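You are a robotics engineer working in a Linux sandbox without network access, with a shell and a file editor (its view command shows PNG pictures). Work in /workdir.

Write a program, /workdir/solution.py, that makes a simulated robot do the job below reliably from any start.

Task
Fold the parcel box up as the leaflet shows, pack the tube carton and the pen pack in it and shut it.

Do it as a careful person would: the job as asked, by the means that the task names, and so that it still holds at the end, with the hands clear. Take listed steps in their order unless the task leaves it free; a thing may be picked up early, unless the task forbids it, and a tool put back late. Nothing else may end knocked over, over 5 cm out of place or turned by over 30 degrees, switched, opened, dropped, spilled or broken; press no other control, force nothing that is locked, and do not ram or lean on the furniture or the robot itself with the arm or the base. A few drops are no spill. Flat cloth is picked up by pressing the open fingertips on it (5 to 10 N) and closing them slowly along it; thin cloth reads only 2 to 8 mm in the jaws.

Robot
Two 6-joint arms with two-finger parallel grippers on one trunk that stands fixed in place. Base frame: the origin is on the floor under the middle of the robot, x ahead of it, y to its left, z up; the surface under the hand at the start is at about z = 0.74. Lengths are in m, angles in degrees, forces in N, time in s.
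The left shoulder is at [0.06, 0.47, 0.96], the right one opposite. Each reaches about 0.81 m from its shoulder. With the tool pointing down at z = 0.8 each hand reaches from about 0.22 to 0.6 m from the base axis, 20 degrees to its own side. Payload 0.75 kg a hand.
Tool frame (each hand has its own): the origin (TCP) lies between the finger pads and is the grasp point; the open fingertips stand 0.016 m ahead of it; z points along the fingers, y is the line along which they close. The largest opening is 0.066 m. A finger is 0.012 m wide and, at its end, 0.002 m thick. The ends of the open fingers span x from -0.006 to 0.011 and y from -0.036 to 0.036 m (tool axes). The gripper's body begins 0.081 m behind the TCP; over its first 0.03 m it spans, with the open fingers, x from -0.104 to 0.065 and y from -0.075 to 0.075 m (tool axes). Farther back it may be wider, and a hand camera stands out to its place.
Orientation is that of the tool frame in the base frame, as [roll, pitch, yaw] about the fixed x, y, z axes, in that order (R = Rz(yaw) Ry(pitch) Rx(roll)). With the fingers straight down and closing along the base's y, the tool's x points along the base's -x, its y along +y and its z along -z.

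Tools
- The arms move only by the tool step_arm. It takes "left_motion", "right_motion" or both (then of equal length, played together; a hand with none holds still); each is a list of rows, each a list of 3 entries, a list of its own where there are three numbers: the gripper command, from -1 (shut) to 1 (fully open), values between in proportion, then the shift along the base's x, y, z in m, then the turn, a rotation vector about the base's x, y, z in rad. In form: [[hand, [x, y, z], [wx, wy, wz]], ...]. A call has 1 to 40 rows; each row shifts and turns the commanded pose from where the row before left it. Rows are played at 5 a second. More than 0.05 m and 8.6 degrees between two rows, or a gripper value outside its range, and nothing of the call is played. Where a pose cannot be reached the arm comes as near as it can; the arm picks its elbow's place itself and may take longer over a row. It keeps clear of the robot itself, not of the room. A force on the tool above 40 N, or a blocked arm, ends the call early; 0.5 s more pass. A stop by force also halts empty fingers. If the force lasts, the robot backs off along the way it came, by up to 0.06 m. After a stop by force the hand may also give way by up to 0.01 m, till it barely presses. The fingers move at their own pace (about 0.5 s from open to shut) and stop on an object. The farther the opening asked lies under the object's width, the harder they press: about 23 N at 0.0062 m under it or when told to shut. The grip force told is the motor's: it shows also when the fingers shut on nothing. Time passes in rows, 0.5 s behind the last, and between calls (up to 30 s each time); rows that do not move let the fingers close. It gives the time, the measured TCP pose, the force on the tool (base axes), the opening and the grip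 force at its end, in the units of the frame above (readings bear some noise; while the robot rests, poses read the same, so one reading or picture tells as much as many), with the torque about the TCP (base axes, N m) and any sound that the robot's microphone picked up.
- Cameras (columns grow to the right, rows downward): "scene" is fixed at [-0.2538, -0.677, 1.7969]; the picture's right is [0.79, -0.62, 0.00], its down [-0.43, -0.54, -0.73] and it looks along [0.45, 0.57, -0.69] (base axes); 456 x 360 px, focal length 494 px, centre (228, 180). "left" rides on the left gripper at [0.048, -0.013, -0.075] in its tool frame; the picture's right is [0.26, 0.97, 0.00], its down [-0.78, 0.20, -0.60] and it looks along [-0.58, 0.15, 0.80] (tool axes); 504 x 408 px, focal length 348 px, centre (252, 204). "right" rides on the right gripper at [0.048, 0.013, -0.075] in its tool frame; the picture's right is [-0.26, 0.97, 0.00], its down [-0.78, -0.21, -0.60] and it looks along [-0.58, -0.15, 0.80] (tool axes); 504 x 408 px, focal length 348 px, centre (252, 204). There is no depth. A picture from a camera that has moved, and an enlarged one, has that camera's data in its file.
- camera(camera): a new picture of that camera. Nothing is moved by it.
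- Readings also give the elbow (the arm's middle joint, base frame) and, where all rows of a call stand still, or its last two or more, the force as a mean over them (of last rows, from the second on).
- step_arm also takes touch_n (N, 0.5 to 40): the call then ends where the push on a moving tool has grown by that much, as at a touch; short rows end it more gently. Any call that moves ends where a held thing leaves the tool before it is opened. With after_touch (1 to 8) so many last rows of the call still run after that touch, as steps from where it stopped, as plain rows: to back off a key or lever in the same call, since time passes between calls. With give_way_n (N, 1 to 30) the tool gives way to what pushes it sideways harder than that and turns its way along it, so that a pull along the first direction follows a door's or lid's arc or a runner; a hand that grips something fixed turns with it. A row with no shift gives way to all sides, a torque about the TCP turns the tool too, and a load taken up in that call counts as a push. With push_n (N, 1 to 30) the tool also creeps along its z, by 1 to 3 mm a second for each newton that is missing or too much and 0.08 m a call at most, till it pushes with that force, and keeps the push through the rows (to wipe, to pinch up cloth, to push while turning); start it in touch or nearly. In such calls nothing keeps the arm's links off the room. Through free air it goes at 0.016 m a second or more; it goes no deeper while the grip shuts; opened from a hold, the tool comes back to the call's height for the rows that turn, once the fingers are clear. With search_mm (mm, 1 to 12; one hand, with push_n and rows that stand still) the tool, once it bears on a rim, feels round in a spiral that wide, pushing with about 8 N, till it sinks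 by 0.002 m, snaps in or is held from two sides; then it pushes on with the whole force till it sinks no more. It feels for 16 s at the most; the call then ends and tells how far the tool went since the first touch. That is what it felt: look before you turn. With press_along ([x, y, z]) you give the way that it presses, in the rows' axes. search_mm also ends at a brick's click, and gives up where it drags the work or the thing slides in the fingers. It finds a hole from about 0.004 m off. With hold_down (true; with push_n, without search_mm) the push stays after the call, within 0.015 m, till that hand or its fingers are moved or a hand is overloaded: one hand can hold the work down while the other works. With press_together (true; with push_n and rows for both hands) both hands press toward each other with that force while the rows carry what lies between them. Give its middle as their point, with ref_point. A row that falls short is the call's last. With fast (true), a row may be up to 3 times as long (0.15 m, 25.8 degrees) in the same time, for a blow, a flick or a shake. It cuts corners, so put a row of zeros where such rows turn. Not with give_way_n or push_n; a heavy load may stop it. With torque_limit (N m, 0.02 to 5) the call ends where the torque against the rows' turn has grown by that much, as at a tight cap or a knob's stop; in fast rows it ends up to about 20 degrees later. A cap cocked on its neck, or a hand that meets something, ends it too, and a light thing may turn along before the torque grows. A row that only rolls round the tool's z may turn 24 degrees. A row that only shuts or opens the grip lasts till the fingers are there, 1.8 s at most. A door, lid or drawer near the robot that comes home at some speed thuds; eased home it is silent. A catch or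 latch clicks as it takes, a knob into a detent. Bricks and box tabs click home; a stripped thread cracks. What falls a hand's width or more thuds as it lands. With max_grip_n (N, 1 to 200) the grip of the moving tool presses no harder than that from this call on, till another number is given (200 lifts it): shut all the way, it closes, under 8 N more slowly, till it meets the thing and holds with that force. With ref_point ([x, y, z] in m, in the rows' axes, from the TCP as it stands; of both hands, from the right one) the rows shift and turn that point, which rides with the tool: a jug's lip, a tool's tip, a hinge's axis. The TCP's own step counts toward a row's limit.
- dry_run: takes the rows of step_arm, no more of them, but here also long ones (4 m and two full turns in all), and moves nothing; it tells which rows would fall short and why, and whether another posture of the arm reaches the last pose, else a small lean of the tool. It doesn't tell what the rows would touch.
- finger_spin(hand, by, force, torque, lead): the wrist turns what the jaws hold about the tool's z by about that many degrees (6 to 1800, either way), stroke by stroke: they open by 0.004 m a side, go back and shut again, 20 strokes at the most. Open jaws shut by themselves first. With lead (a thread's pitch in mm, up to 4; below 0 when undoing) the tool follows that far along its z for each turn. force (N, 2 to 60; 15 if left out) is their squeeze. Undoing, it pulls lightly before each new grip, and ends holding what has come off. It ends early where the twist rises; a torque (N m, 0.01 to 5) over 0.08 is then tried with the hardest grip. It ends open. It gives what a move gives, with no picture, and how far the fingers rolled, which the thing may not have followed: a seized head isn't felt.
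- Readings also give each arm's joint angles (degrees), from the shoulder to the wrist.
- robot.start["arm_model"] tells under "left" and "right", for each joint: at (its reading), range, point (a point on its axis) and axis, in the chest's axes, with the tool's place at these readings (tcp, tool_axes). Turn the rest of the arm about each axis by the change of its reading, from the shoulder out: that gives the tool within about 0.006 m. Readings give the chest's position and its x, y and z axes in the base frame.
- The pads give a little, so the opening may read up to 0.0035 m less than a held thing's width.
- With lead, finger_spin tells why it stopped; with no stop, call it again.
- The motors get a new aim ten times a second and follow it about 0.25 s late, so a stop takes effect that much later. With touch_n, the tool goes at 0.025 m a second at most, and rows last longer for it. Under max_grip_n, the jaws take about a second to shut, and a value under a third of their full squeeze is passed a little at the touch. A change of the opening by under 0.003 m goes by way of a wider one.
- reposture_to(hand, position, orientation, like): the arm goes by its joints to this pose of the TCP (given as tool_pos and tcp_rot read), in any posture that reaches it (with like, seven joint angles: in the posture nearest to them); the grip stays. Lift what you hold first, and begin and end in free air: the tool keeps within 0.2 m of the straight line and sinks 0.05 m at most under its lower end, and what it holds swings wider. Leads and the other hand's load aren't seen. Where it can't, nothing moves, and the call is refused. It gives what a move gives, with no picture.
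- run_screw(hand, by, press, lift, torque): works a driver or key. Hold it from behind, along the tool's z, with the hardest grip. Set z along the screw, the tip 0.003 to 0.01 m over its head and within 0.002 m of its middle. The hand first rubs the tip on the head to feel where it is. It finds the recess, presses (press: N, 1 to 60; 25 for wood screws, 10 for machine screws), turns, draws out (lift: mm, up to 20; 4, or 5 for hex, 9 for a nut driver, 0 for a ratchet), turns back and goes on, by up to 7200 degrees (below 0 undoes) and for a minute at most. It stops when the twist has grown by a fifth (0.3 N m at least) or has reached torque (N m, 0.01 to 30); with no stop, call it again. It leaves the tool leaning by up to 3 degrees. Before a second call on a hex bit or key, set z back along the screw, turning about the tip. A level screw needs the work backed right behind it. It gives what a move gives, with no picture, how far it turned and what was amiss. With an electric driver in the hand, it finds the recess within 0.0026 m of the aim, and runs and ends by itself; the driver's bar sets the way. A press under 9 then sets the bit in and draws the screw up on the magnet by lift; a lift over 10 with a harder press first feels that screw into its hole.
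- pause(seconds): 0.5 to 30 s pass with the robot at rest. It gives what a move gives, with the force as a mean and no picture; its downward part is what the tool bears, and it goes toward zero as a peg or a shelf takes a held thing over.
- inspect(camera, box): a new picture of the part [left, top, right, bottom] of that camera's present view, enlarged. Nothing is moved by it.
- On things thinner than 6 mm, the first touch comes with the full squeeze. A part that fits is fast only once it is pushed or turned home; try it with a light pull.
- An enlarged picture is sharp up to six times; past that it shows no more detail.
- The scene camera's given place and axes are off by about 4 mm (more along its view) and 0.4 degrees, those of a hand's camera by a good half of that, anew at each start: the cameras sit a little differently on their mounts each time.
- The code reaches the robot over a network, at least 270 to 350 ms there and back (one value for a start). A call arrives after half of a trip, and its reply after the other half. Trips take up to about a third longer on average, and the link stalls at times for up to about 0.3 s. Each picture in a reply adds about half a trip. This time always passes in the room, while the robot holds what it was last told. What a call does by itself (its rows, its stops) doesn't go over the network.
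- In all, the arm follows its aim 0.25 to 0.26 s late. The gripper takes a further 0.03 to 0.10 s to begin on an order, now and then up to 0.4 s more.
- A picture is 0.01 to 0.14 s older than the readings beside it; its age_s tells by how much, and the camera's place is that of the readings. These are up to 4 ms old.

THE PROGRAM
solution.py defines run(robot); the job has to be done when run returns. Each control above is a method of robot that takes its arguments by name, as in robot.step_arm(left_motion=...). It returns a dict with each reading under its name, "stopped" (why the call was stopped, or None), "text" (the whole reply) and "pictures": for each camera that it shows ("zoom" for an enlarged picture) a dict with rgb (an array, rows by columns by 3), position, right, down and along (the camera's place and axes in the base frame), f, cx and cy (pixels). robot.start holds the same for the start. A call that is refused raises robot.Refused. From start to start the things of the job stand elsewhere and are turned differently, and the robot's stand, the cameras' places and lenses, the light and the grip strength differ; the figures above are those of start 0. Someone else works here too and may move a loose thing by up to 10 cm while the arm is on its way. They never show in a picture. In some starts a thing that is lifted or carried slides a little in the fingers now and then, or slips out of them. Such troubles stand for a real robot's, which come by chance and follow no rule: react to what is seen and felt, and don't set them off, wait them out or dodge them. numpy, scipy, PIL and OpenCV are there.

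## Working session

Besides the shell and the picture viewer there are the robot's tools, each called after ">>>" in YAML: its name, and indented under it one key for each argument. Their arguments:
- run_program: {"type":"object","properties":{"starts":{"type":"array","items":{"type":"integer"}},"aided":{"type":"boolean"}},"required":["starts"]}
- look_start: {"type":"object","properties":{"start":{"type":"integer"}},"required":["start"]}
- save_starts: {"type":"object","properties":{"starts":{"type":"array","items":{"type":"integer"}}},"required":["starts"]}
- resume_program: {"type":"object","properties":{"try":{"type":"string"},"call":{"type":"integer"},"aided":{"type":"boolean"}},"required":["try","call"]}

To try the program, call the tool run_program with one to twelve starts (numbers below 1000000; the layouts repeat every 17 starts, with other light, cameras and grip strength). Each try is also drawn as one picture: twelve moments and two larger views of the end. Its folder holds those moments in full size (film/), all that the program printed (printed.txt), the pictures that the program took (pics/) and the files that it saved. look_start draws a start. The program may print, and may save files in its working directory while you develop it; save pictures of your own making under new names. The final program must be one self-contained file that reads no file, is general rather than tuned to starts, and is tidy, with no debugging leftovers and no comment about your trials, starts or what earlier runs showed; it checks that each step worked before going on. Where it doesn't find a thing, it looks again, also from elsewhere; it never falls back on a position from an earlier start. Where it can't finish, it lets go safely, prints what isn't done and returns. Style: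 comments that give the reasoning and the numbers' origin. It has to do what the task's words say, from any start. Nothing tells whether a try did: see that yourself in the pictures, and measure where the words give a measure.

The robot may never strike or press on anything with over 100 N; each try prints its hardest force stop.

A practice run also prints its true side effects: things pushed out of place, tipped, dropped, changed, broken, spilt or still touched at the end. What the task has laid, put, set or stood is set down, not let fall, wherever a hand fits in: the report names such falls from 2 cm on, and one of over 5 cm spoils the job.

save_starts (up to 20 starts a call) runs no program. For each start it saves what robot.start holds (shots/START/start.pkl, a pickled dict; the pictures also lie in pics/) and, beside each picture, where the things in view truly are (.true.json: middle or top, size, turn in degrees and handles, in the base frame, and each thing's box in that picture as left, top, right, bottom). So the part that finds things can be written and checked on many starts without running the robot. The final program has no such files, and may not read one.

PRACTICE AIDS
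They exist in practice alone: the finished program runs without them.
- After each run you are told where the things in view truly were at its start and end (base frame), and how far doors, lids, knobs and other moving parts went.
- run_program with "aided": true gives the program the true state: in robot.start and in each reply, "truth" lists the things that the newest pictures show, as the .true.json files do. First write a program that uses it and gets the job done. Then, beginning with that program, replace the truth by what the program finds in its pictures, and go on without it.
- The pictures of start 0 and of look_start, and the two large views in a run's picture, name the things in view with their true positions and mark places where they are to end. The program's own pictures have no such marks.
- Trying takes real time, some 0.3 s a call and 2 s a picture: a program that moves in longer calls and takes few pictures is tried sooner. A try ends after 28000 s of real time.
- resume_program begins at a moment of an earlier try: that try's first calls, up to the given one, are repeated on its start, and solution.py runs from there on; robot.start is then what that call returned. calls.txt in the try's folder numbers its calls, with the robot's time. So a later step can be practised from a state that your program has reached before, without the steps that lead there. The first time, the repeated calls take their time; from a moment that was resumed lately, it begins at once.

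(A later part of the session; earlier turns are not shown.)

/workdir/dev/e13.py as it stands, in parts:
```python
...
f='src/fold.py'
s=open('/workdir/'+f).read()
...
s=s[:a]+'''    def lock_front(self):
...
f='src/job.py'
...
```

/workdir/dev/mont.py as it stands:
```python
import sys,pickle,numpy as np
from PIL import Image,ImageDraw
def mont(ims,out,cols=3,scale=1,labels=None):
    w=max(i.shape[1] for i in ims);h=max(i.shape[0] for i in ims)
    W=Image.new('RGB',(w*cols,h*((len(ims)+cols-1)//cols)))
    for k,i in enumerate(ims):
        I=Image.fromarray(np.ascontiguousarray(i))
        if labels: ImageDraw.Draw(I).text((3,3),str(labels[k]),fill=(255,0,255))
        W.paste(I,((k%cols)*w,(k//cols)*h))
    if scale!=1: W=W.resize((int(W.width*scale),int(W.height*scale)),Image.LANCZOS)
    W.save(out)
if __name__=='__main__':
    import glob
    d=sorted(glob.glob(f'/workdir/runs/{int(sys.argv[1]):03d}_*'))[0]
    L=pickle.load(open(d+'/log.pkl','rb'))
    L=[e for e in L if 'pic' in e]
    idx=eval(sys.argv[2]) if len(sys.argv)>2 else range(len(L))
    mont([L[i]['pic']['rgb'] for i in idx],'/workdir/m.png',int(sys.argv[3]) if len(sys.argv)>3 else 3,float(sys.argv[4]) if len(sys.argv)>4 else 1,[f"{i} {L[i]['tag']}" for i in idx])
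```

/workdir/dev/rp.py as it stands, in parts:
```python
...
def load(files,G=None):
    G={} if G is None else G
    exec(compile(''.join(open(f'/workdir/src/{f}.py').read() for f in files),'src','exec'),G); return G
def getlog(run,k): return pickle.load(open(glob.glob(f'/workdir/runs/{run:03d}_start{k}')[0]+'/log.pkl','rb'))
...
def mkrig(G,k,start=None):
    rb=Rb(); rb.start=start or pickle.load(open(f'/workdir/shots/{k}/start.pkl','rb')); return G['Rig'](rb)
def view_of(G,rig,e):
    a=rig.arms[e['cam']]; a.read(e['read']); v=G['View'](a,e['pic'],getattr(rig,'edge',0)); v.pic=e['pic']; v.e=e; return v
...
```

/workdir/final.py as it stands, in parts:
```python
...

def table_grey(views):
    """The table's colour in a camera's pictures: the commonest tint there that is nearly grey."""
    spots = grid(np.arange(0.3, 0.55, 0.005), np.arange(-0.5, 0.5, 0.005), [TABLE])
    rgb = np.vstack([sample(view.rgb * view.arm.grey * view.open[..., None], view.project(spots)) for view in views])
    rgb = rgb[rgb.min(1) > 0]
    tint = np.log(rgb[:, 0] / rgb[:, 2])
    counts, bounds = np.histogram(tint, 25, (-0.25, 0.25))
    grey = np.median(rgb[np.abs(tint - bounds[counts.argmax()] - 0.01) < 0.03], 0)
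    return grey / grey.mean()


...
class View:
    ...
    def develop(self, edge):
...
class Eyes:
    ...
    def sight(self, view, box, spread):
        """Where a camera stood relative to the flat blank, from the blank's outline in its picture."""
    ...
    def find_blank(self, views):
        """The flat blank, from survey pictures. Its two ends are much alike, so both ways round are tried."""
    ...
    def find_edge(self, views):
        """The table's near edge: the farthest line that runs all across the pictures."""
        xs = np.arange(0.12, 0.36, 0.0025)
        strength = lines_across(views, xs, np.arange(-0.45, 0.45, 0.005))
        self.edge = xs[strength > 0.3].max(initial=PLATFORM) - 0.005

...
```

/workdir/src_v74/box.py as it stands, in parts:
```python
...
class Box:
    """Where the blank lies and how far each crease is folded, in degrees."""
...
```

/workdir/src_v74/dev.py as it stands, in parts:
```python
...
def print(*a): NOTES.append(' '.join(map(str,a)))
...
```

View /workdir/m.png

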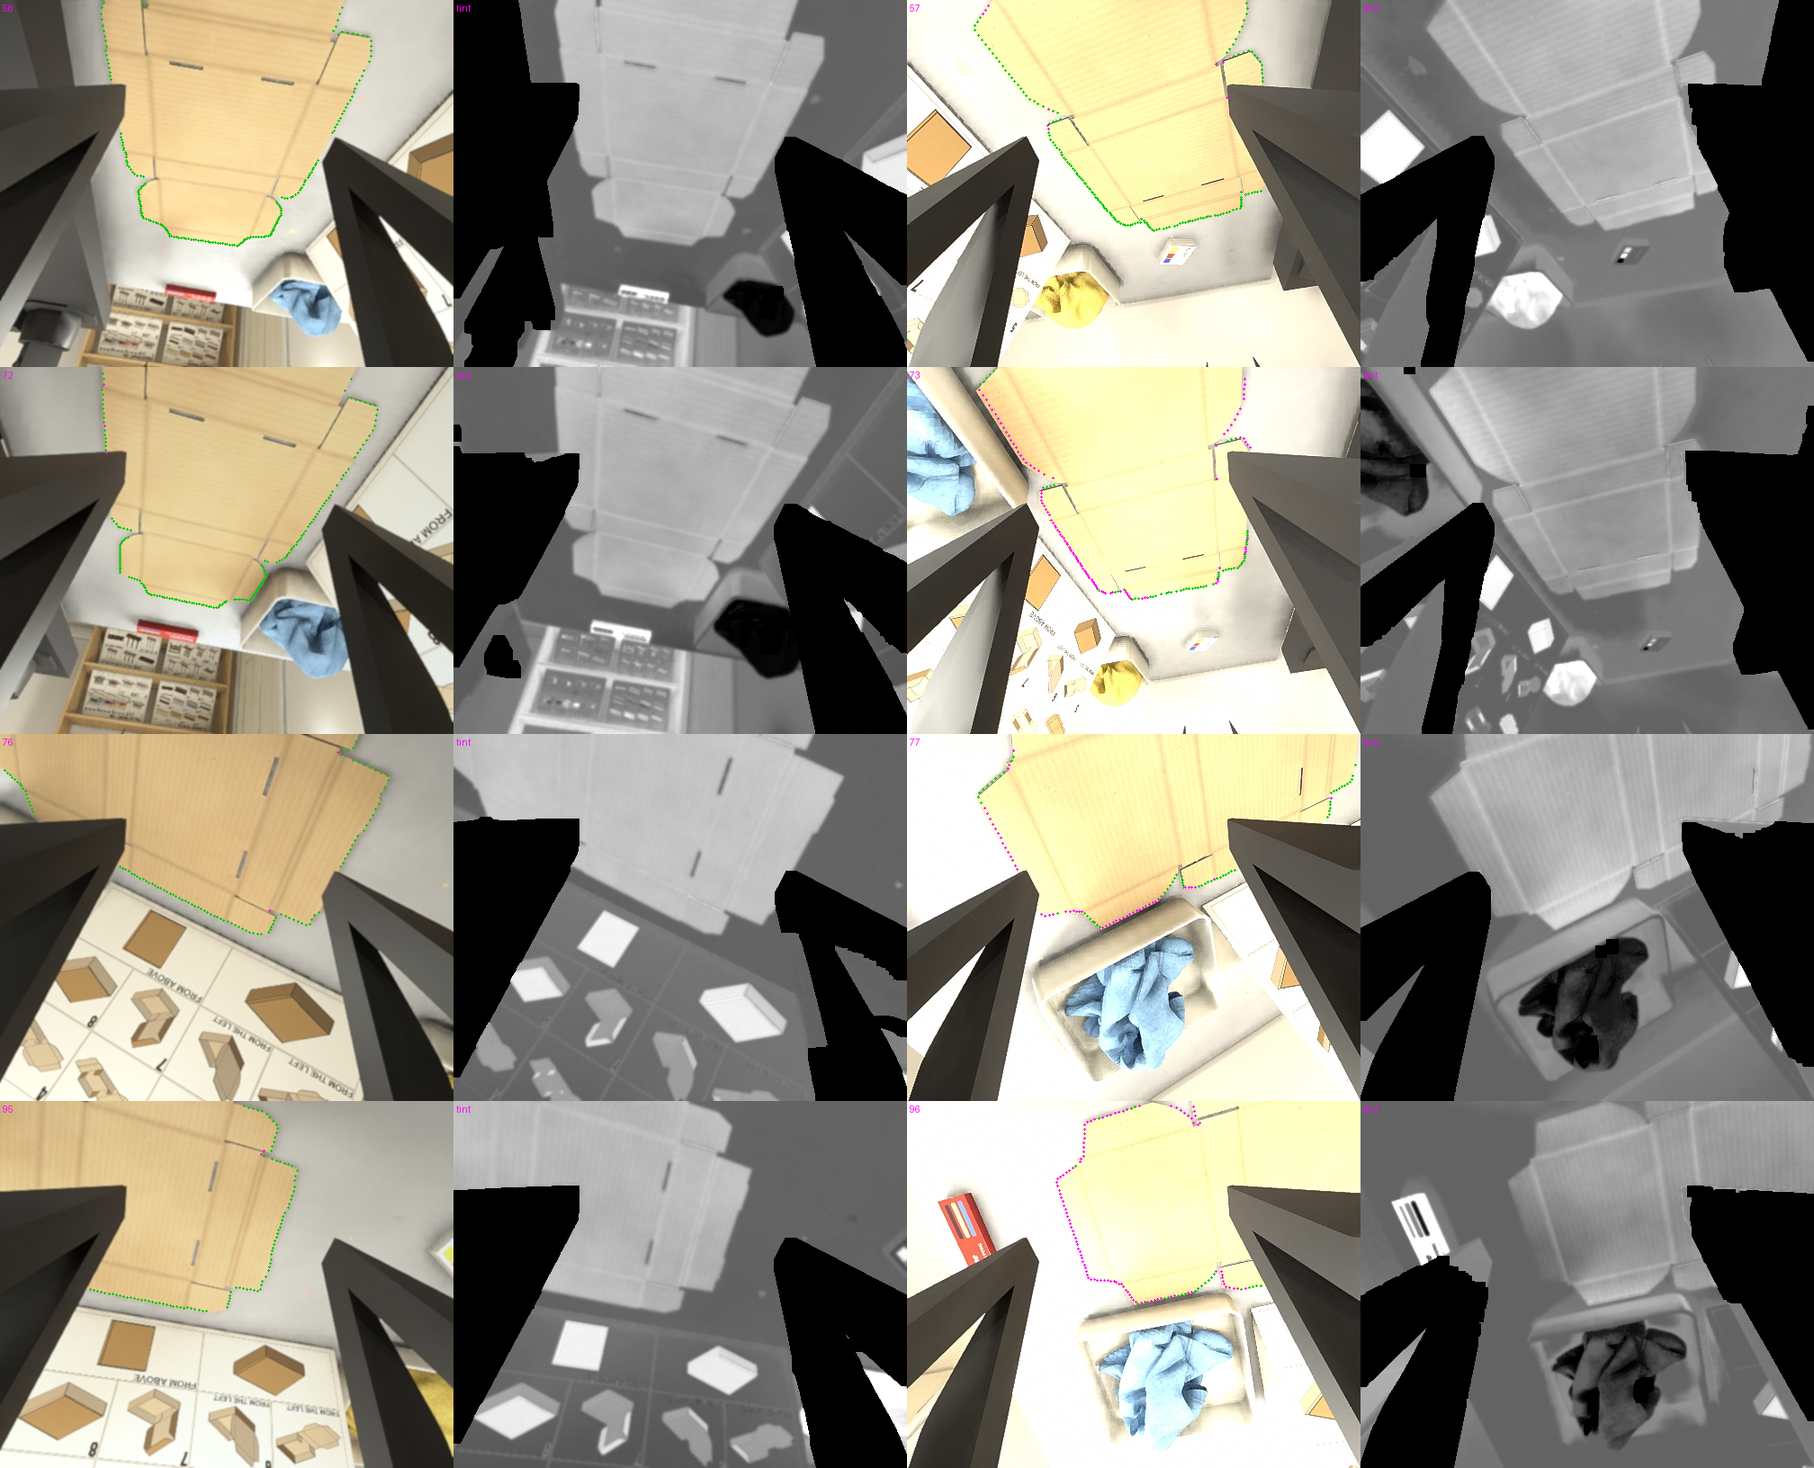

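```bash
cd /workdir/dev; cat rp.py; ls; python3 - <<'E'
from rp import *
L=getlog(76,2057)
for e in L:
    if e['call'] in('camera','look'): print(e.get('n'),e['call'],[k for k in e.keys()][:12])
E
```

```text
"""replay helpers: load src files and a run's log"""
import sys,pickle,glob,numpy as np,time
sys.path.insert(0,'/workdir/dev')
from mont import mont
def load(files,G=None):
    G={} if G is None else G
    exec(compile(''.join(open(f'/workdir/src/{f}.py').read() for f in files),'src','exec'),G); return G
def getlog(run,k): return pickle.load(open(glob.glob(f'/workdir/runs/{run:03d}_start{k}')[0]+'/log.pkl','rb'))
class Rb: pass
def mkrig(G,k,start=None):
    rb=Rb(); rb.start=start or pickle.load(open(f'/workdir/shots/{k}/start.pkl','rb')); return G['Rig'](rb)
def view_of(G,rig,e):
    a=rig.arms[e['cam']]; a.read(e['read']); v=G['View'](a,e['pic'],getattr(rig,'edge',0)); v.pic=e['pic']; v.e=e; return v
def known(L):
    K={}
    for e in L:
        for t in e['truth'] or []: K[t['name']]=t
    return K
def overlay(G,v,body,pose=None,feature=None,im=None,reach=4):
    import cv2
    pose=pose or v.pose(); im=v.pic['rgb'].copy() if im is None else im
    w,n,f=G['find_edges'](v,pose,body,v.tint if feature is None else feature,reach)
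    q=v.project(body.edges[:,:,0][w].mean(0),pose); m=(q*n).sum(1)-f
    for p,d in zip(q,m): cv2.circle(im,(int(round(p[0])),int(round(p[1]))),1,(0,200,0) if abs(d)<1.5 else (255,0,255),-1)
    return im
def calibrated(G,k,run=63):
    L=getlog(run,k); rig=mkrig(G,k); C,pl=pickle.load(open('/workdir/cal63.pkl','rb'))[k]
    for n,a in rig.arms.items(): a.offsets,a.mount,a.grey=C[n]
    return L,rig,[view_of(G,rig,e) for e in L if 'pic' in e],pl
c1.py
c2.py
c3.py
c4.py
c5.py
c6.py
c7.py
col.py
design.py
e1.py
e10.py
e11.py
e12.py
e13.py
e14.py
e15.py
e16.py
e2.py
e3.py
e4.py
e5.py
e6.py
e7.py
e74.py
e76.py
e8.py
e9.py
ed.py
ed71.py
ed73.py
f1.py
fr.py
fz.py
g1.py
i1.py
i2.py
k1.py
k2.py
k3.py
k4.py
k5.py
kin.py
kin2.py
l1.py
l2.py
l3.py
l4.py
l5.py
l6.py
l7.py
l8.py
lg.py
lib0.py
lib1.py
lk.py
mkres.py
mont.py
mot.py
o1.py
o2.py
off.py
rect.py
rp.py
t.py
top.py
v1.py
vis.py
x1.py
z.py
2 camera ['call', 'n', 'tag', 'read', 'truth', 'text', 'cmd', 'cam', 'pic']
3 camera ['call', 'n', 'tag', 'read', 'truth', 'text', 'cmd', 'cam', 'pic']
5 camera ['call', 'n', 'tag', 'read', 'truth', 'text', 'cmd', 'cam', 'pic']
6 camera ['call', 'n', 'tag', 'read', 'truth', 'text', 'cmd', 'cam', 'pic']
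8 camera ['call', 'n', 'tag', 'read', 'truth', 'text', 'cmd', 'cam', 'pic']
9 camera ['call', 'n', 'tag', 'read', 'truth', 'text', 'cmd', 'cam', 'pic']
12 camera ['call', 'n', 'tag', 'read', 'truth', 'text', 'cmd', 'cam', 'pic']
13 camera ['call', 'n', 'tag', 'read', 'truth', 'text', 'cmd', 'cam', 'pic']
15 camera ['call', 'n', 'tag', 'read', 'truth', 'text', 'cmd', 'cam', 'pic']
16 camera ['call', 'n', 'tag', 'read', 'truth', 'text', 'cmd', 'cam', 'pic']
19 camera ['call', 'n', 'tag', 'read', 'truth', 'text', 'cmd', 'cam', 'pic']
20 camera ['call', 'n', 'tag', 'read', 'truth', 'text', 'cmd', 'cam', 'pic']
23 camera ['call', 'n', 'tag', 'read', 'truth', 'text', 'cmd', 'cam', 'pic']
24 camera ['call', 'n', 'tag', 'read', 'truth', 'text', 'cmd', 'cam', 'pic']
28 camera ['call', 'n', 'tag', 'read', 'truth', 'text', 'cmd', 'cam', 'pic']
29 camera ['call', 'n', 'tag', 'read', 'truth', 'text', 'cmd', 'cam', 'pic']
32 camera ['call', 'n', 'tag', 'read', 'truth', 'text', 'cmd', 'cam', 'pic']
33 camera ['call', 'n', 'tag', 'read', 'truth', 'text', 'cmd', 'cam', 'pic']
37 camera ['call', 'n', 'tag', 'read', 'truth', 'text', 'cmd', 'cam', 'pic']
42 camera ['call', 'n', 'tag', 'read', 'truth', 'text', 'cmd', 'cam', 'pic']
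53 camera ['call', 'n', 'tag', 'read', 'truth', 'text', 'cmd', 'cam', 'pic']
56 camera ['call', 'n', 'tag', 'read', 'truth', 'text', 'cmd', 'cam', 'pic']
57 camera ['call', 'n', 'tag', 'read', 'truth', 'text', 'cmd', 'cam', 'pic']
None look ['call', 'tag', 'truth', 'guess', 'true', 'fit', 'edge', 'cal']
72 camera ['call', 'n', 'tag', 'read', 'truth', 'text', 'cmd', 'cam', 'pic']
73 camera ['call', 'n', 'tag', 'read', 'truth', 'text', 'cmd', 'cam', 'pic']
None look ['call', 'tag', 'truth', 'guess', 'true', 'fit', 'edge', 'cal']
76 camera ['call', 'n', 'tag', 'read', 'truth', 'text', 'cmd', 'cam', 'pic']
77 camera ['call', 'n', 'tag', 'read', 'truth', 'text', 'cmd', 'cam', 'pic']
None look ['call', 'tag', 'truth', 'guess', 'true', 'fit', 'edge', 'cal']
79 camera ['call', 'n', 'tag', 'read', 'truth', 'text', 'cmd', 'cam', 'pic']
80 camera ['call', 'n', 'tag', 'read', 'truth', 'text', 'cmd', 'cam', 'pic']
None look ['call', 'tag', 'truth', 'guess', 'true', 'fit', 'edge', 'cal']
88 camera ['call', 'n', 'tag', 'read', 'truth', 'text', 'cmd', 'cam', 'pic']
89 camera ['call', 'n', 'tag', 'read', 'truth', 'text', 'cmd', 'cam', 'pic']
None look ['call', 'tag', 'truth', 'guess', 'true', 'fit', 'edge', 'cal']
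92 camera ['call', 'n', 'tag', 'read', 'truth', 'text', 'cmd', 'cam', 'pic']
93 camera ['call', 'n', 'tag', 'read', 'truth', 'text', 'cmd', 'cam', 'pic']
None look ['call', 'tag', 'truth', 'guess', 'true', 'fit', 'edge', 'cal']
95 camera ['call', 'n', 'tag', 'read', 'truth', 'text', 'cmd', 'cam', 'pic']
96 camera ['call', 'n', 'tag', 'read', 'truth', 'text', 'cmd', 'cam', 'pic']
None look ['call', 'tag', 'truth', 'guess', 'true', 'fit', 'edge', 'cal']
98 camera ['call', 'n', 'tag', 'read', 'truth', 'text', 'cmd', 'cam', 'pic']
99 camera ['call', 'n', 'tag', 'read', 'truth', 'text', 'cmd', 'cam', 'pic']
101 camera ['call', 'n', 'tag', 'read', 'truth', 'text', 'cmd', 'cam', 'pic']
102 camera ['call', 'n', 'tag', 'read', 'truth', 'text', 'cmd', 'cam', 'pic']
104 camera ['call', 'n', 'tag', 'read', 'truth', 'text', 'cmd', 'cam', 'pic']
105 camera ['call', 'n', 'tag', 'read', 'truth', 'text', 'cmd', 'cam', 'pic']
107 camera ['call', 'n', 'tag', 'read', 'truth', 'text', 'cmd', 'cam', 'pic']
108 camera ['call', 'n', 'tag', 'read', 'truth', 'text', 'cmd', 'cam', 'pic']
115 camera ['call', 'n', 'tag', 'read', 'truth', 'text', 'cmd', 'cam', 'pic']
```

```bash
cd /workdir; sed -n 268,330p src/fold.py; cat src/dev.py src/x1.py
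```

```text
        rig.move({arm: [at(40, 24), at(24, 24), *opened(0.032), Way(rows=1), at(24, 70)]}, 0.01)
        box.angle["front"] = 18

    def lock_front(self):
        """Roll the front wall over the ears between two fingers, and push its tabs into their slots."""
        box, rig = self.box, self.rig
        arm, holder = self.hand(1), self.hand(-1)
        out = box.along(0, 1, 0)

        def hooked(front, roll, radius=28):
            """Where the inner fingertip meets the inner wall, and the way that it pushes. Roll is top plus inner."""
            box.angle["front"], box.angle["top"] = front, min(roll - 5, 95)
            inner = roll - box.angle["top"]
            return box.arc("inner", inner, radius, 0), box.normal("inner", inner)

        def claw(front, roll, lean, radius, squeeze=0.0):
            """The inner finger on the inner wall, the outer one behind the front wall."""
            (point, down), across = hooked(front, roll, radius), box.along(0, cos(lean), -sin(lean))
            normal = box.normal("front", front)
            width = ((box.arc("front", front, 0, 0) - point) @ normal) / (across @ normal)
            push = np.interp(roll, [52, 100], [0, 6]) * down + np.interp(roll, [52, 100, 180], [4, 1, 8]) * normal
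            # Jaws that opened again on the way up would let the inner finger slide off the wall's end.
            opening = 0.04 if lean > 30 else width - squeeze
            return Way(point + width * across, box.hand(0, lean), opening, push, finger=out)

        self.hold(holder, 0, -15)
        if box.angle["front"] < 12:
            self.lift_hook()
            rig.move({arm: Way(box.at(0, 185, 75))}, 0.01)
        else:
            rig.travel({arm: Way(box.at(0, 185, 75), box.hand(0, 20), 0.032)}, 0.1, within=0.003)
        # A wall that has been rolled before stands higher: the same path then meets it later.
        box.angle["front"] = 18
        rig.move({arm: [Way(box.at(0, 175, 60), box.hand(0, 55), 0.05, finger=-out),
                        Way(box.arc("top", HOOK, 36, 0, 14), finger=-out)]}, 0.01)
        rig.settle(arm)
        rig.move({arm: [Way(point, finger=-out, push=force * down)
                        for front, roll, force in ((20, 58, 0), (32, 78, 4), (45, 100, 7))
                        for point, down in [hooked(front, roll)]]}, 0.004)
        self.tell("hooked", arm, holder)
        # The hook is eased while the wall rises, to clear the ears' tips, and the
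        # wall waits at 84 degrees till the hook lies over them.
        path = ((47, 100, 56, 28), (59, 85, 56, 28), (72, 72, 56, 27), (84, 66, 51, 25),
                (84, 81, 37, 28), (85, 96, 22, 30), (89, 96, 17, 30), (90, 110, 8, 31))
        for way in path:
            rig.move({arm: claw(*way)}, 0.003)
        self.tell("88/112", arm)
        if arm.force[2] > 23:
            # Sliding past the ears takes up to 21 N. The bend that the wall keeps helps the next try.
            rig.move({arm: [claw(*way) for way in path[-2:1:-1]]}, 0.006)
            raise Trouble("the inner wall sits on the ears")
        rig.move({holder: [Way(push=NO_PUSH), Way(box.at(0, -10, 14)), Way(box.at(0, -80, 70))]}, 0.015)
        # From 160 degrees on the tabs scrape over the base. The jaws force them over it from
        # as low as they can, where they have the longest lever.
        for way in ((90, 125, 4, 33, 0.001), (90, 140, 2, 36, 0.002), (90, 152, 2, 37, 0.003), (90, 160, 2, 37, 0.004)):
            rig.move({arm: claw(*way)}, 0.003)
        rig.move({arm: [claw(90, 180, 2, 34, 0.004), Way(opening=0, push=NO_PUSH, rows=1), Way(rows=5)]}, 0.003)
        self.tell("pinched", arm)
        if arm.width > 0.012:
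            # Rocking the hand lets the inner finger's friction lift the wall off the base.
            rig.move({arm: [Way(R=box.hand(0, lean), rows=5) for lean in (12, -3, 12, 2)]})
            self.tell("rocked", arm)
        if arm.width > 0.012:
import pickle,builtins,traceback
NOTES=[]
def print(*a): NOTES.append(' '.join(map(str,a)))
np.set_printoptions(precision=1,suppress=True,linewidth=200)
HIDE=set(); LOG=[]; KNOWN={}
SH_={'near side':'NS','far side':'FS','near front ear':'NFE','far front ear':'FFE','near back ear':'NBE','far back ear':'FBE','front':'FW','top':'WT','inner':'IW','back':'BW','lid':'LID','near wing':'NW','far wing':'FaW','flap':'FL'}
def truth_box(reply,box=None):
    T={t['name']:t for t in reply.get('truth') or []}
    if 'parcel box' in T:
        t=T['parcel box']; place=[*t['centre'][:2],math.radians(t['yaw']-90)]
        if box is None: box=Box(*place)
        box.place=np.array(place)
    far,near=('left','right') if box.flip>0 else ('right','left')
    M={'front wall':'front','wall top':'top','inner wall':'inner','back wall':'back','lid':'lid','lid flap':'flap'}
    for a,b in((far,'far'),(near,'near')): M.update({a+' side':b+' side',a+' front ear':b+' front ear',a+' back ear':b+' back ear',a+' lid wing':b+' wing'})
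    for k,n in M.items():
        if 'parcel box '+k in T: box.angle[n]=T['parcel box '+k]['now']
    return box
def state(box): return ' '.join(f"{SH_[n]}={a:.0f}" for n,a in box.angle.items() if not abs(a)<=1.5 and SH_[n] not in HIDE)+f" @{box.place[0]:.3f},{box.place[1]:.3f},{math.degrees(box.place[2]):.0f}"
class Spy:
    def __init__(s,robot): s.robot=robot; s.start=robot.start; s.Refused=robot.Refused; s.last=robot.start; s.n=0; s.tag=''; s.rig=None
    def __getattr__(s,k):
        f=getattr(s.robot,k)
        def g(**kw):
            r=f(**kw); s.n+=1
            if 'time' in r and 'left_tool_pos' in r: s.last=r
            e=dict(call=k,n=s.n,tag=s.tag,read={a:b for a,b in s.last.items() if a not in('pictures','truth')},truth=r.get('truth'),text=r['text'][:600])
            if getattr(s,'rig',None): e['cmd']={a.name:(a.sent_p.copy(),a.sent_R.copy(),a.drag.copy(),a.push.copy()) for a in s.rig.arms.values()}
            if k in('camera','inspect'): e.update(cam=kw['camera'],pic=list(r['pictures'].values())[0])
            if 'click' in r['text'] or 'thud' in r['text'] or 'crack' in r['text']:
                i=max(r['text'].find(w) for w in('click','thud','crack')); print('SOUND',s.n,r['text'][max(0,i-40):i+40].replace('\n',' '))
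            if r.get('stopped'): print('STOPPED',s.n,r['stopped'][:90])
            for t in r.get('truth') or []: KNOWN[t['name']]=t
            LOG.append(e); return r
        return g
def save(): pickle.dump(LOG,open('log.pkl','wb')); open('notes.txt','w').write('\n'.join(NOTES)+'\n')
def tell(job,tag,*arms):
    if getattr(job,'quiet',0): return
    b=job.box.copy(); b.angle={n:(np.nan if a>1.5 else 0) for n,a in b.angle.items()}; b=truth_box(job.rig.reply,b)
    print(job.rig.robot.n,tag,state(b),*[f"{a.name[0]} {b.local(a.tip())} F{a.force@b.axes} w{a.width*1e3:.1f}" for a in arms])


class DevJob(Job):
    shift=None
    def tell(s,tag,*a): tell(s,tag,*a)
    def true(s): 
        t=truth_box({'truth':list(KNOWN.values())},s.box.copy()); t.place[2]=(t.place[2]+np.pi)%(2*np.pi)-np.pi; return t
    def seen(s,fit,least):
        rig=s.rig; t=s.true(); b=fit.box
        LOG.append(dict(call='look',tag=s.stage,truth=None,guess=(s.box.place.copy(),dict(s.box.angle)),true=(t.place.copy(),dict(t.angle)),fit=(b.place.copy(),dict(b.angle)),edge=s.eyes.edge,cal={n:(a.offsets,a.mount,a.grey) for n,a in rig.arms.items()}))
        bad={SH_[n]:round(b.angle[n]) for n in b.angle if n in least or (abs(b.angle[n]-t.angle[n])>7 and n not in('top','inner'))}
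        print(f"== {rig.robot.n} t={rig.reply['time']:.0f} {s.stage}:",state(t),'moved',(b.place-s.box.place)*[1e3,1e3,57.3],'err',(b.place-t.place)*[1e3,1e3,57.3],f"sh {fit.share:.2f}",bad)
    def spotted(s,pack,centre):
        t=KNOWN.get(pack.name,{}); print(s.rig.robot.n,'glance',pack.name,f"{pack.score:.2f}",(pack.centre-centre)*1e3,'true',t.get('centre'),t.get('yaw'),'err',(pack.centre-t.get('centre',[0,0])[:2])*1e3)
    def viewpoints(s):
        s.rig.robot.tag=s.stage
        yield from super().viewpoints()
    def look(s,*a,**k):
        try: return super().look(*a,**k)
        finally: s.rig.robot.tag=''
def run(robot):
    spy=Spy(robot); rig=Rig(spy); spy.rig=rig; J=DevJob(rig); end='ALL DONE'
    try:
        for name,step in J.steps():
            J.stage=name; step()
            if name=='finding the things': print('edge',J.eyes.edge)
    except Exception as e: print(traceback.format_exc()); end=f'FAILED in {name}: {e}'
    try:
        J.let_go() if end!='ALL DONE' else 0
        J.park(); rig.pause(10); rig.picture('scene'); print('END',state(J.true()) if J.box else '')
    except Exception: print(traceback.format_exc())
    save(); builtins.print(end,'|',NOTES[-1][-200:])
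```

```bash
cd /workdir/dev; cat > r1.py <<'E'
from rp import *
np.set_printoptions(precision=2,suppress=True,linewidth=200)
G=load(['core','box','sight','calib','fold','job','dev']); Box=G['Box']
L=getlog(76,2057); rig=mkrig(G,0)
lk=[e for e in L if e['call']=='look'][-1]
for nm,c in lk['cal'].items(): rig.arms[nm].offsets,rig.arms[nm].mount,rig.arms[nm].grey=c; print(nm,c)
rig.edge=lk['edge']; print(rig.edge)
E=G['Eyes'](rig); E.edge=rig.edge
ents=[e for e in L if e['call']=='camera' and 98<=e['n']<=108]
V=[view_of(G,rig,e) for e in ents]
ims=[];lab=[]
for views in V[:4],V:
    for arm in rig.arms.values():
        arm.grey=G['table_grey']([v for v in views if v.arm is arm]); print(arm.name,arm.grey)
    for v in views: v.develop(E.edge)
    E.find_edge(views); print('edge',E.edge)
    for v in views: v.develop(E.edge)
    b=E.find_blank(views); print(b.place,[(f.matched,f.share) for f in E.sightings])
    b=Box(*lk['fit'][0])
    print([(f.matched,round(f.share,2)) for v in views for f in [E.sight(v,b,(0.02,0.06))]])
for v in V:
    ims.append(v.pic['rgb']); ims.append(np.uint8(v.vote*100+120)[...,None].repeat(3,2)); lab+=[v.e['n'],'vote']
mont(ims,'/workdir/m.png',4,0.8,lab)
E
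python3 r1.py
```

```text
left (array([-0. , -0. ,  0. ,  0.1,  0. ,  0. ]), array([-0.,  0.,  0.,  0., -0.,  0.]), array([1., 1., 1.]))
right (array([ 0.,  0., -0.,  0.,  0.,  0.]), array([ 0.,  0., -0., -0.,  0., -0.]), array([1., 1., 1.]))
0.17750000000000005
left [1. 1. 1.]
right [1. 1. 1.]
edge 0.17500000000000004
[0.4 0.1 1.8] []
[(21, 0.95), (26, 0.72), (155, 1.0), (83, 0.53)]
left [1. 1. 1.]
right [1. 1. 1.]
edge 0.17500000000000004
[0.4 0.1 1.8] []
[(21, 0.95), (26, 0.72), (155, 1.0), (85, 0.54), (49, 1.0), (20, 0.37), (94, 1.0), (57, 0.56)]
```

View /workdir/m.png

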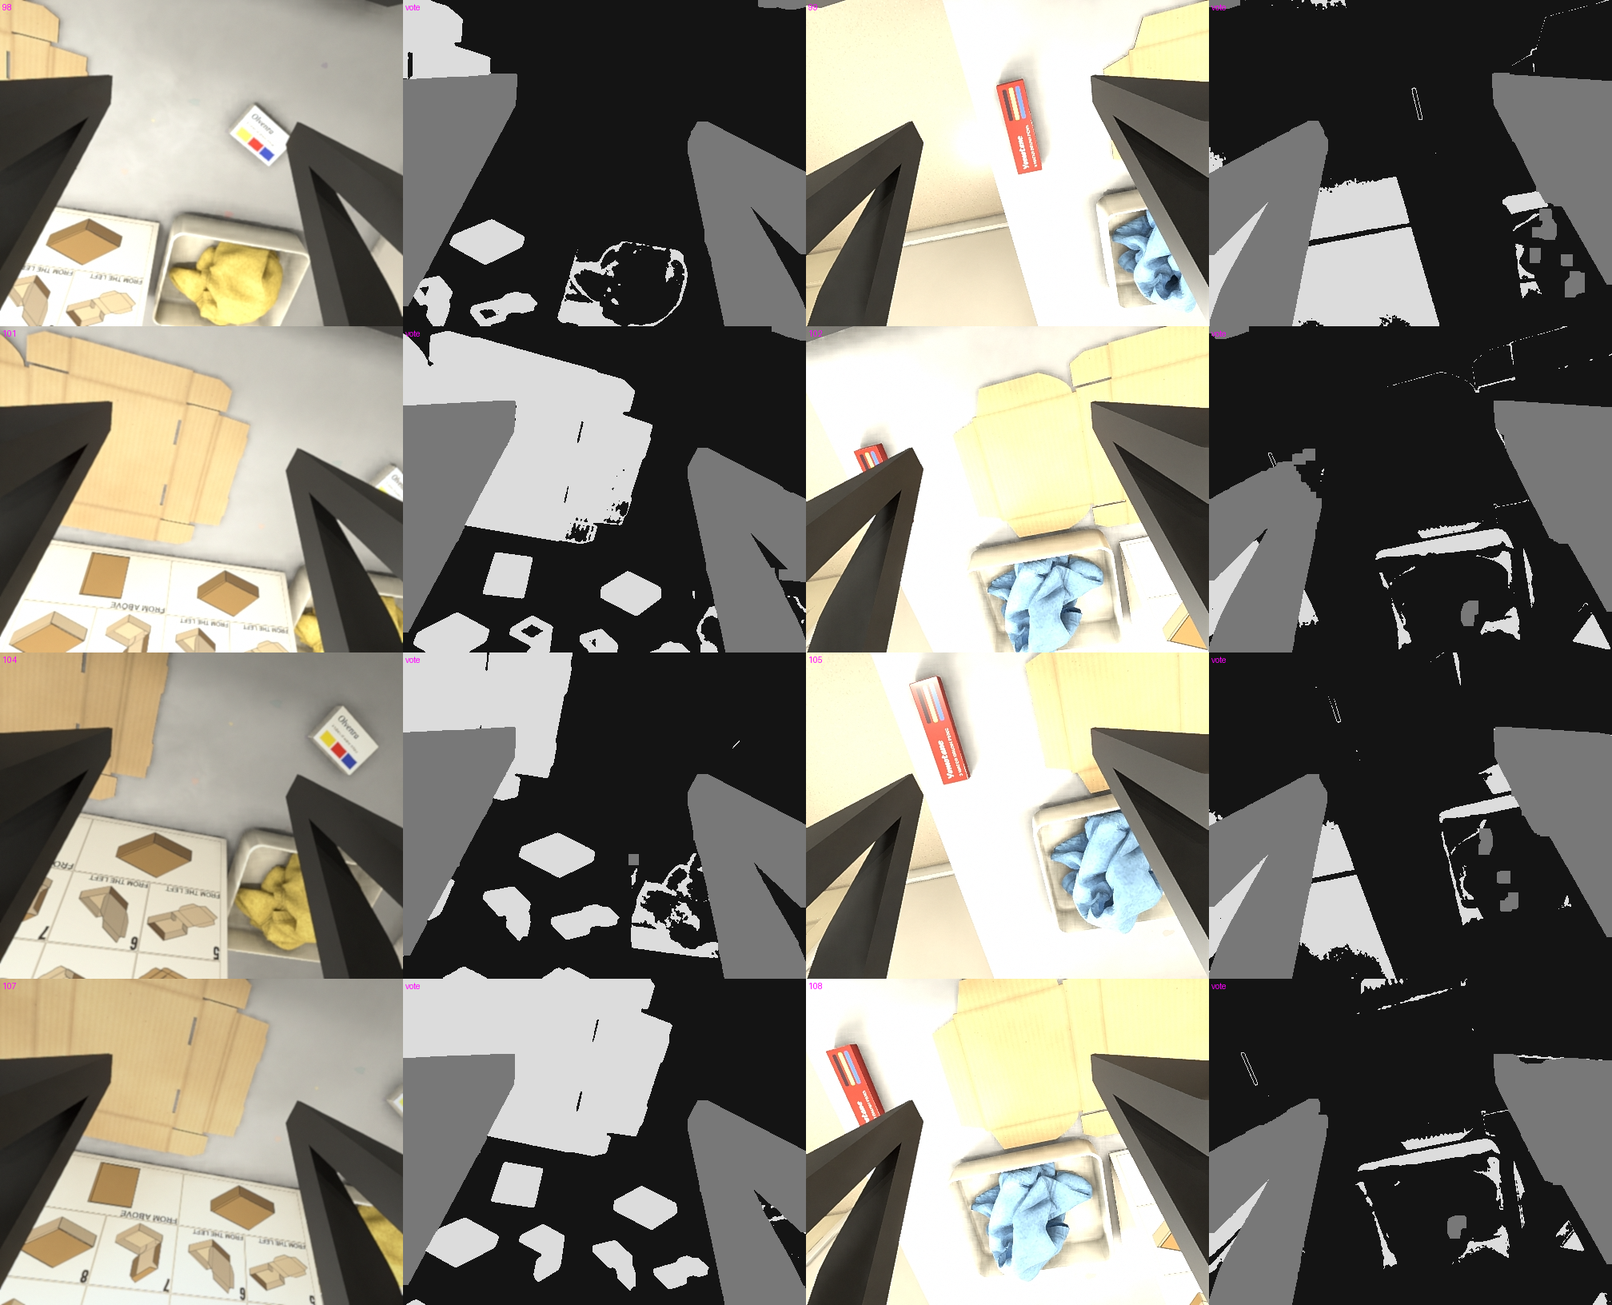

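```bash
cd /workdir/dev; nproc; cat > r2.py <<'E'
import glob,os,re,numpy as np,cv2,collections
from multiprocessing import Pool
runs={}
for d in sorted(glob.glob('/workdir/runs/*_start*')):
    r,k=map(int,re.findall(r'(\d+)_start(\d+)',d)[0])
    if r>=63 and len(glob.glob(d+'/pics/*.png'))>10: runs[k]=d
def f(k):
    out={}
    for cam in 'left','right':
        fs=sorted(glob.glob(runs[k]+f'/pics/*_{cam}.png')); s=[]
        for p in fs:
            im=cv2.imread(p)[::3,::3,::-1].astype(float)
            lit=im.mean(2)>110
            cardish=(im[...,0]-im[...,2]>40)&lit
            s.append(((im[...,0]>=250)[cardish].mean() if cardish.any() else 0,(im.min(2)>=250)[lit].mean() if lit.any() else 0))
        out[cam]=np.array(s)
    return k,out
with Pool(4) as P: R=P.map(f,list(runs))
rows=[(o[c][:,0].mean(),o[c][:,0].max(),o[c][:,1].mean(),o[c][:,1].max(),k,c,runs[k][-14:]) for k,o in R for c in o if len(o[c])]
print(len(R))
for r in sorted(rows,reverse=True)[:25]: print(*[f'{x:.2f}' for x in r[:4]],*r[4:])
E
time python3 r2.py
python3 - <<'E'
import sys; sys.path.insert(0,'/workdir/dev')
from rp import *
L=getlog(76,2057)
for e in L:
    if e.get('n') in(102,105,108,101) and 'pic' in e:
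        im=e['pic']['rgb']; print(e['n'],im[130,280],im[100,250],im[60,400],im[200,50],im[120,180])
E
```

```text
2
107
0.82 0.99 0.26 0.43 2057 right /076_start2057
0.45 0.93 0.05 0.25 39 left ns/069_start39
0.34 0.88 0.04 0.15 1049 left /073_start1049
0.32 0.79 0.02 0.10 1077 left /074_start1077
0.31 0.81 0.02 0.09 46 right ns/074_start46
0.28 0.75 0.00 0.05 1081 right /074_start1081
0.28 0.95 0.05 0.14 1039 left /073_start1039
0.27 0.89 0.03 0.12 1057 left /073_start1057
0.26 0.72 0.07 0.17 2072 left /076_start2072
0.24 0.88 0.02 0.16 19 right ns/068_start19
0.22 0.86 0.01 0.05 1035 left /072_start1035
0.22 0.76 0.01 0.07 9 left uns/065_start9
0.21 0.78 0.01 0.04 1024 right /071_start1024
0.19 0.86 0.01 0.08 15 right ns/074_start15
0.19 0.59 0.02 0.07 15 left ns/074_start15
0.18 0.74 0.01 0.09 2042 right /076_start2042
0.18 0.53 0.02 0.07 12 left ns/065_start12
0.18 0.47 0.00 0.02 1052 left /072_start1052
0.17 0.91 0.04 0.16 51 left ns/070_start51
0.17 0.86 0.02 0.07 5 left uns/065_start5
0.15 0.87 0.03 0.17 1045 left /073_start1045
0.13 0.63 0.05 0.13 21 left ns/068_start21
0.12 0.63 0.03 0.21 39 right ns/069_start39
0.11 0.64 0.00 0.05 1034 left /072_start1034
0.11 0.41 0.01 0.06 19 left ns/068_start19
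101 [251 220 158] [190 167 120] [197 195 184] [40 40 37] [255 231 170]
102 [252 253 193] [255 255 193] [255 248 180] [81 78 69] [255 254 254]
105 [255 255 255] [255 255 255] [255 255 188] [94 89 76] [240 115  93]
108 [255 255 189] [255 255 189] [255 255 190] [84 78 69] [255 255 214]
real	0m38.308s
user	1m4.075s
sys	0m3.482s
```

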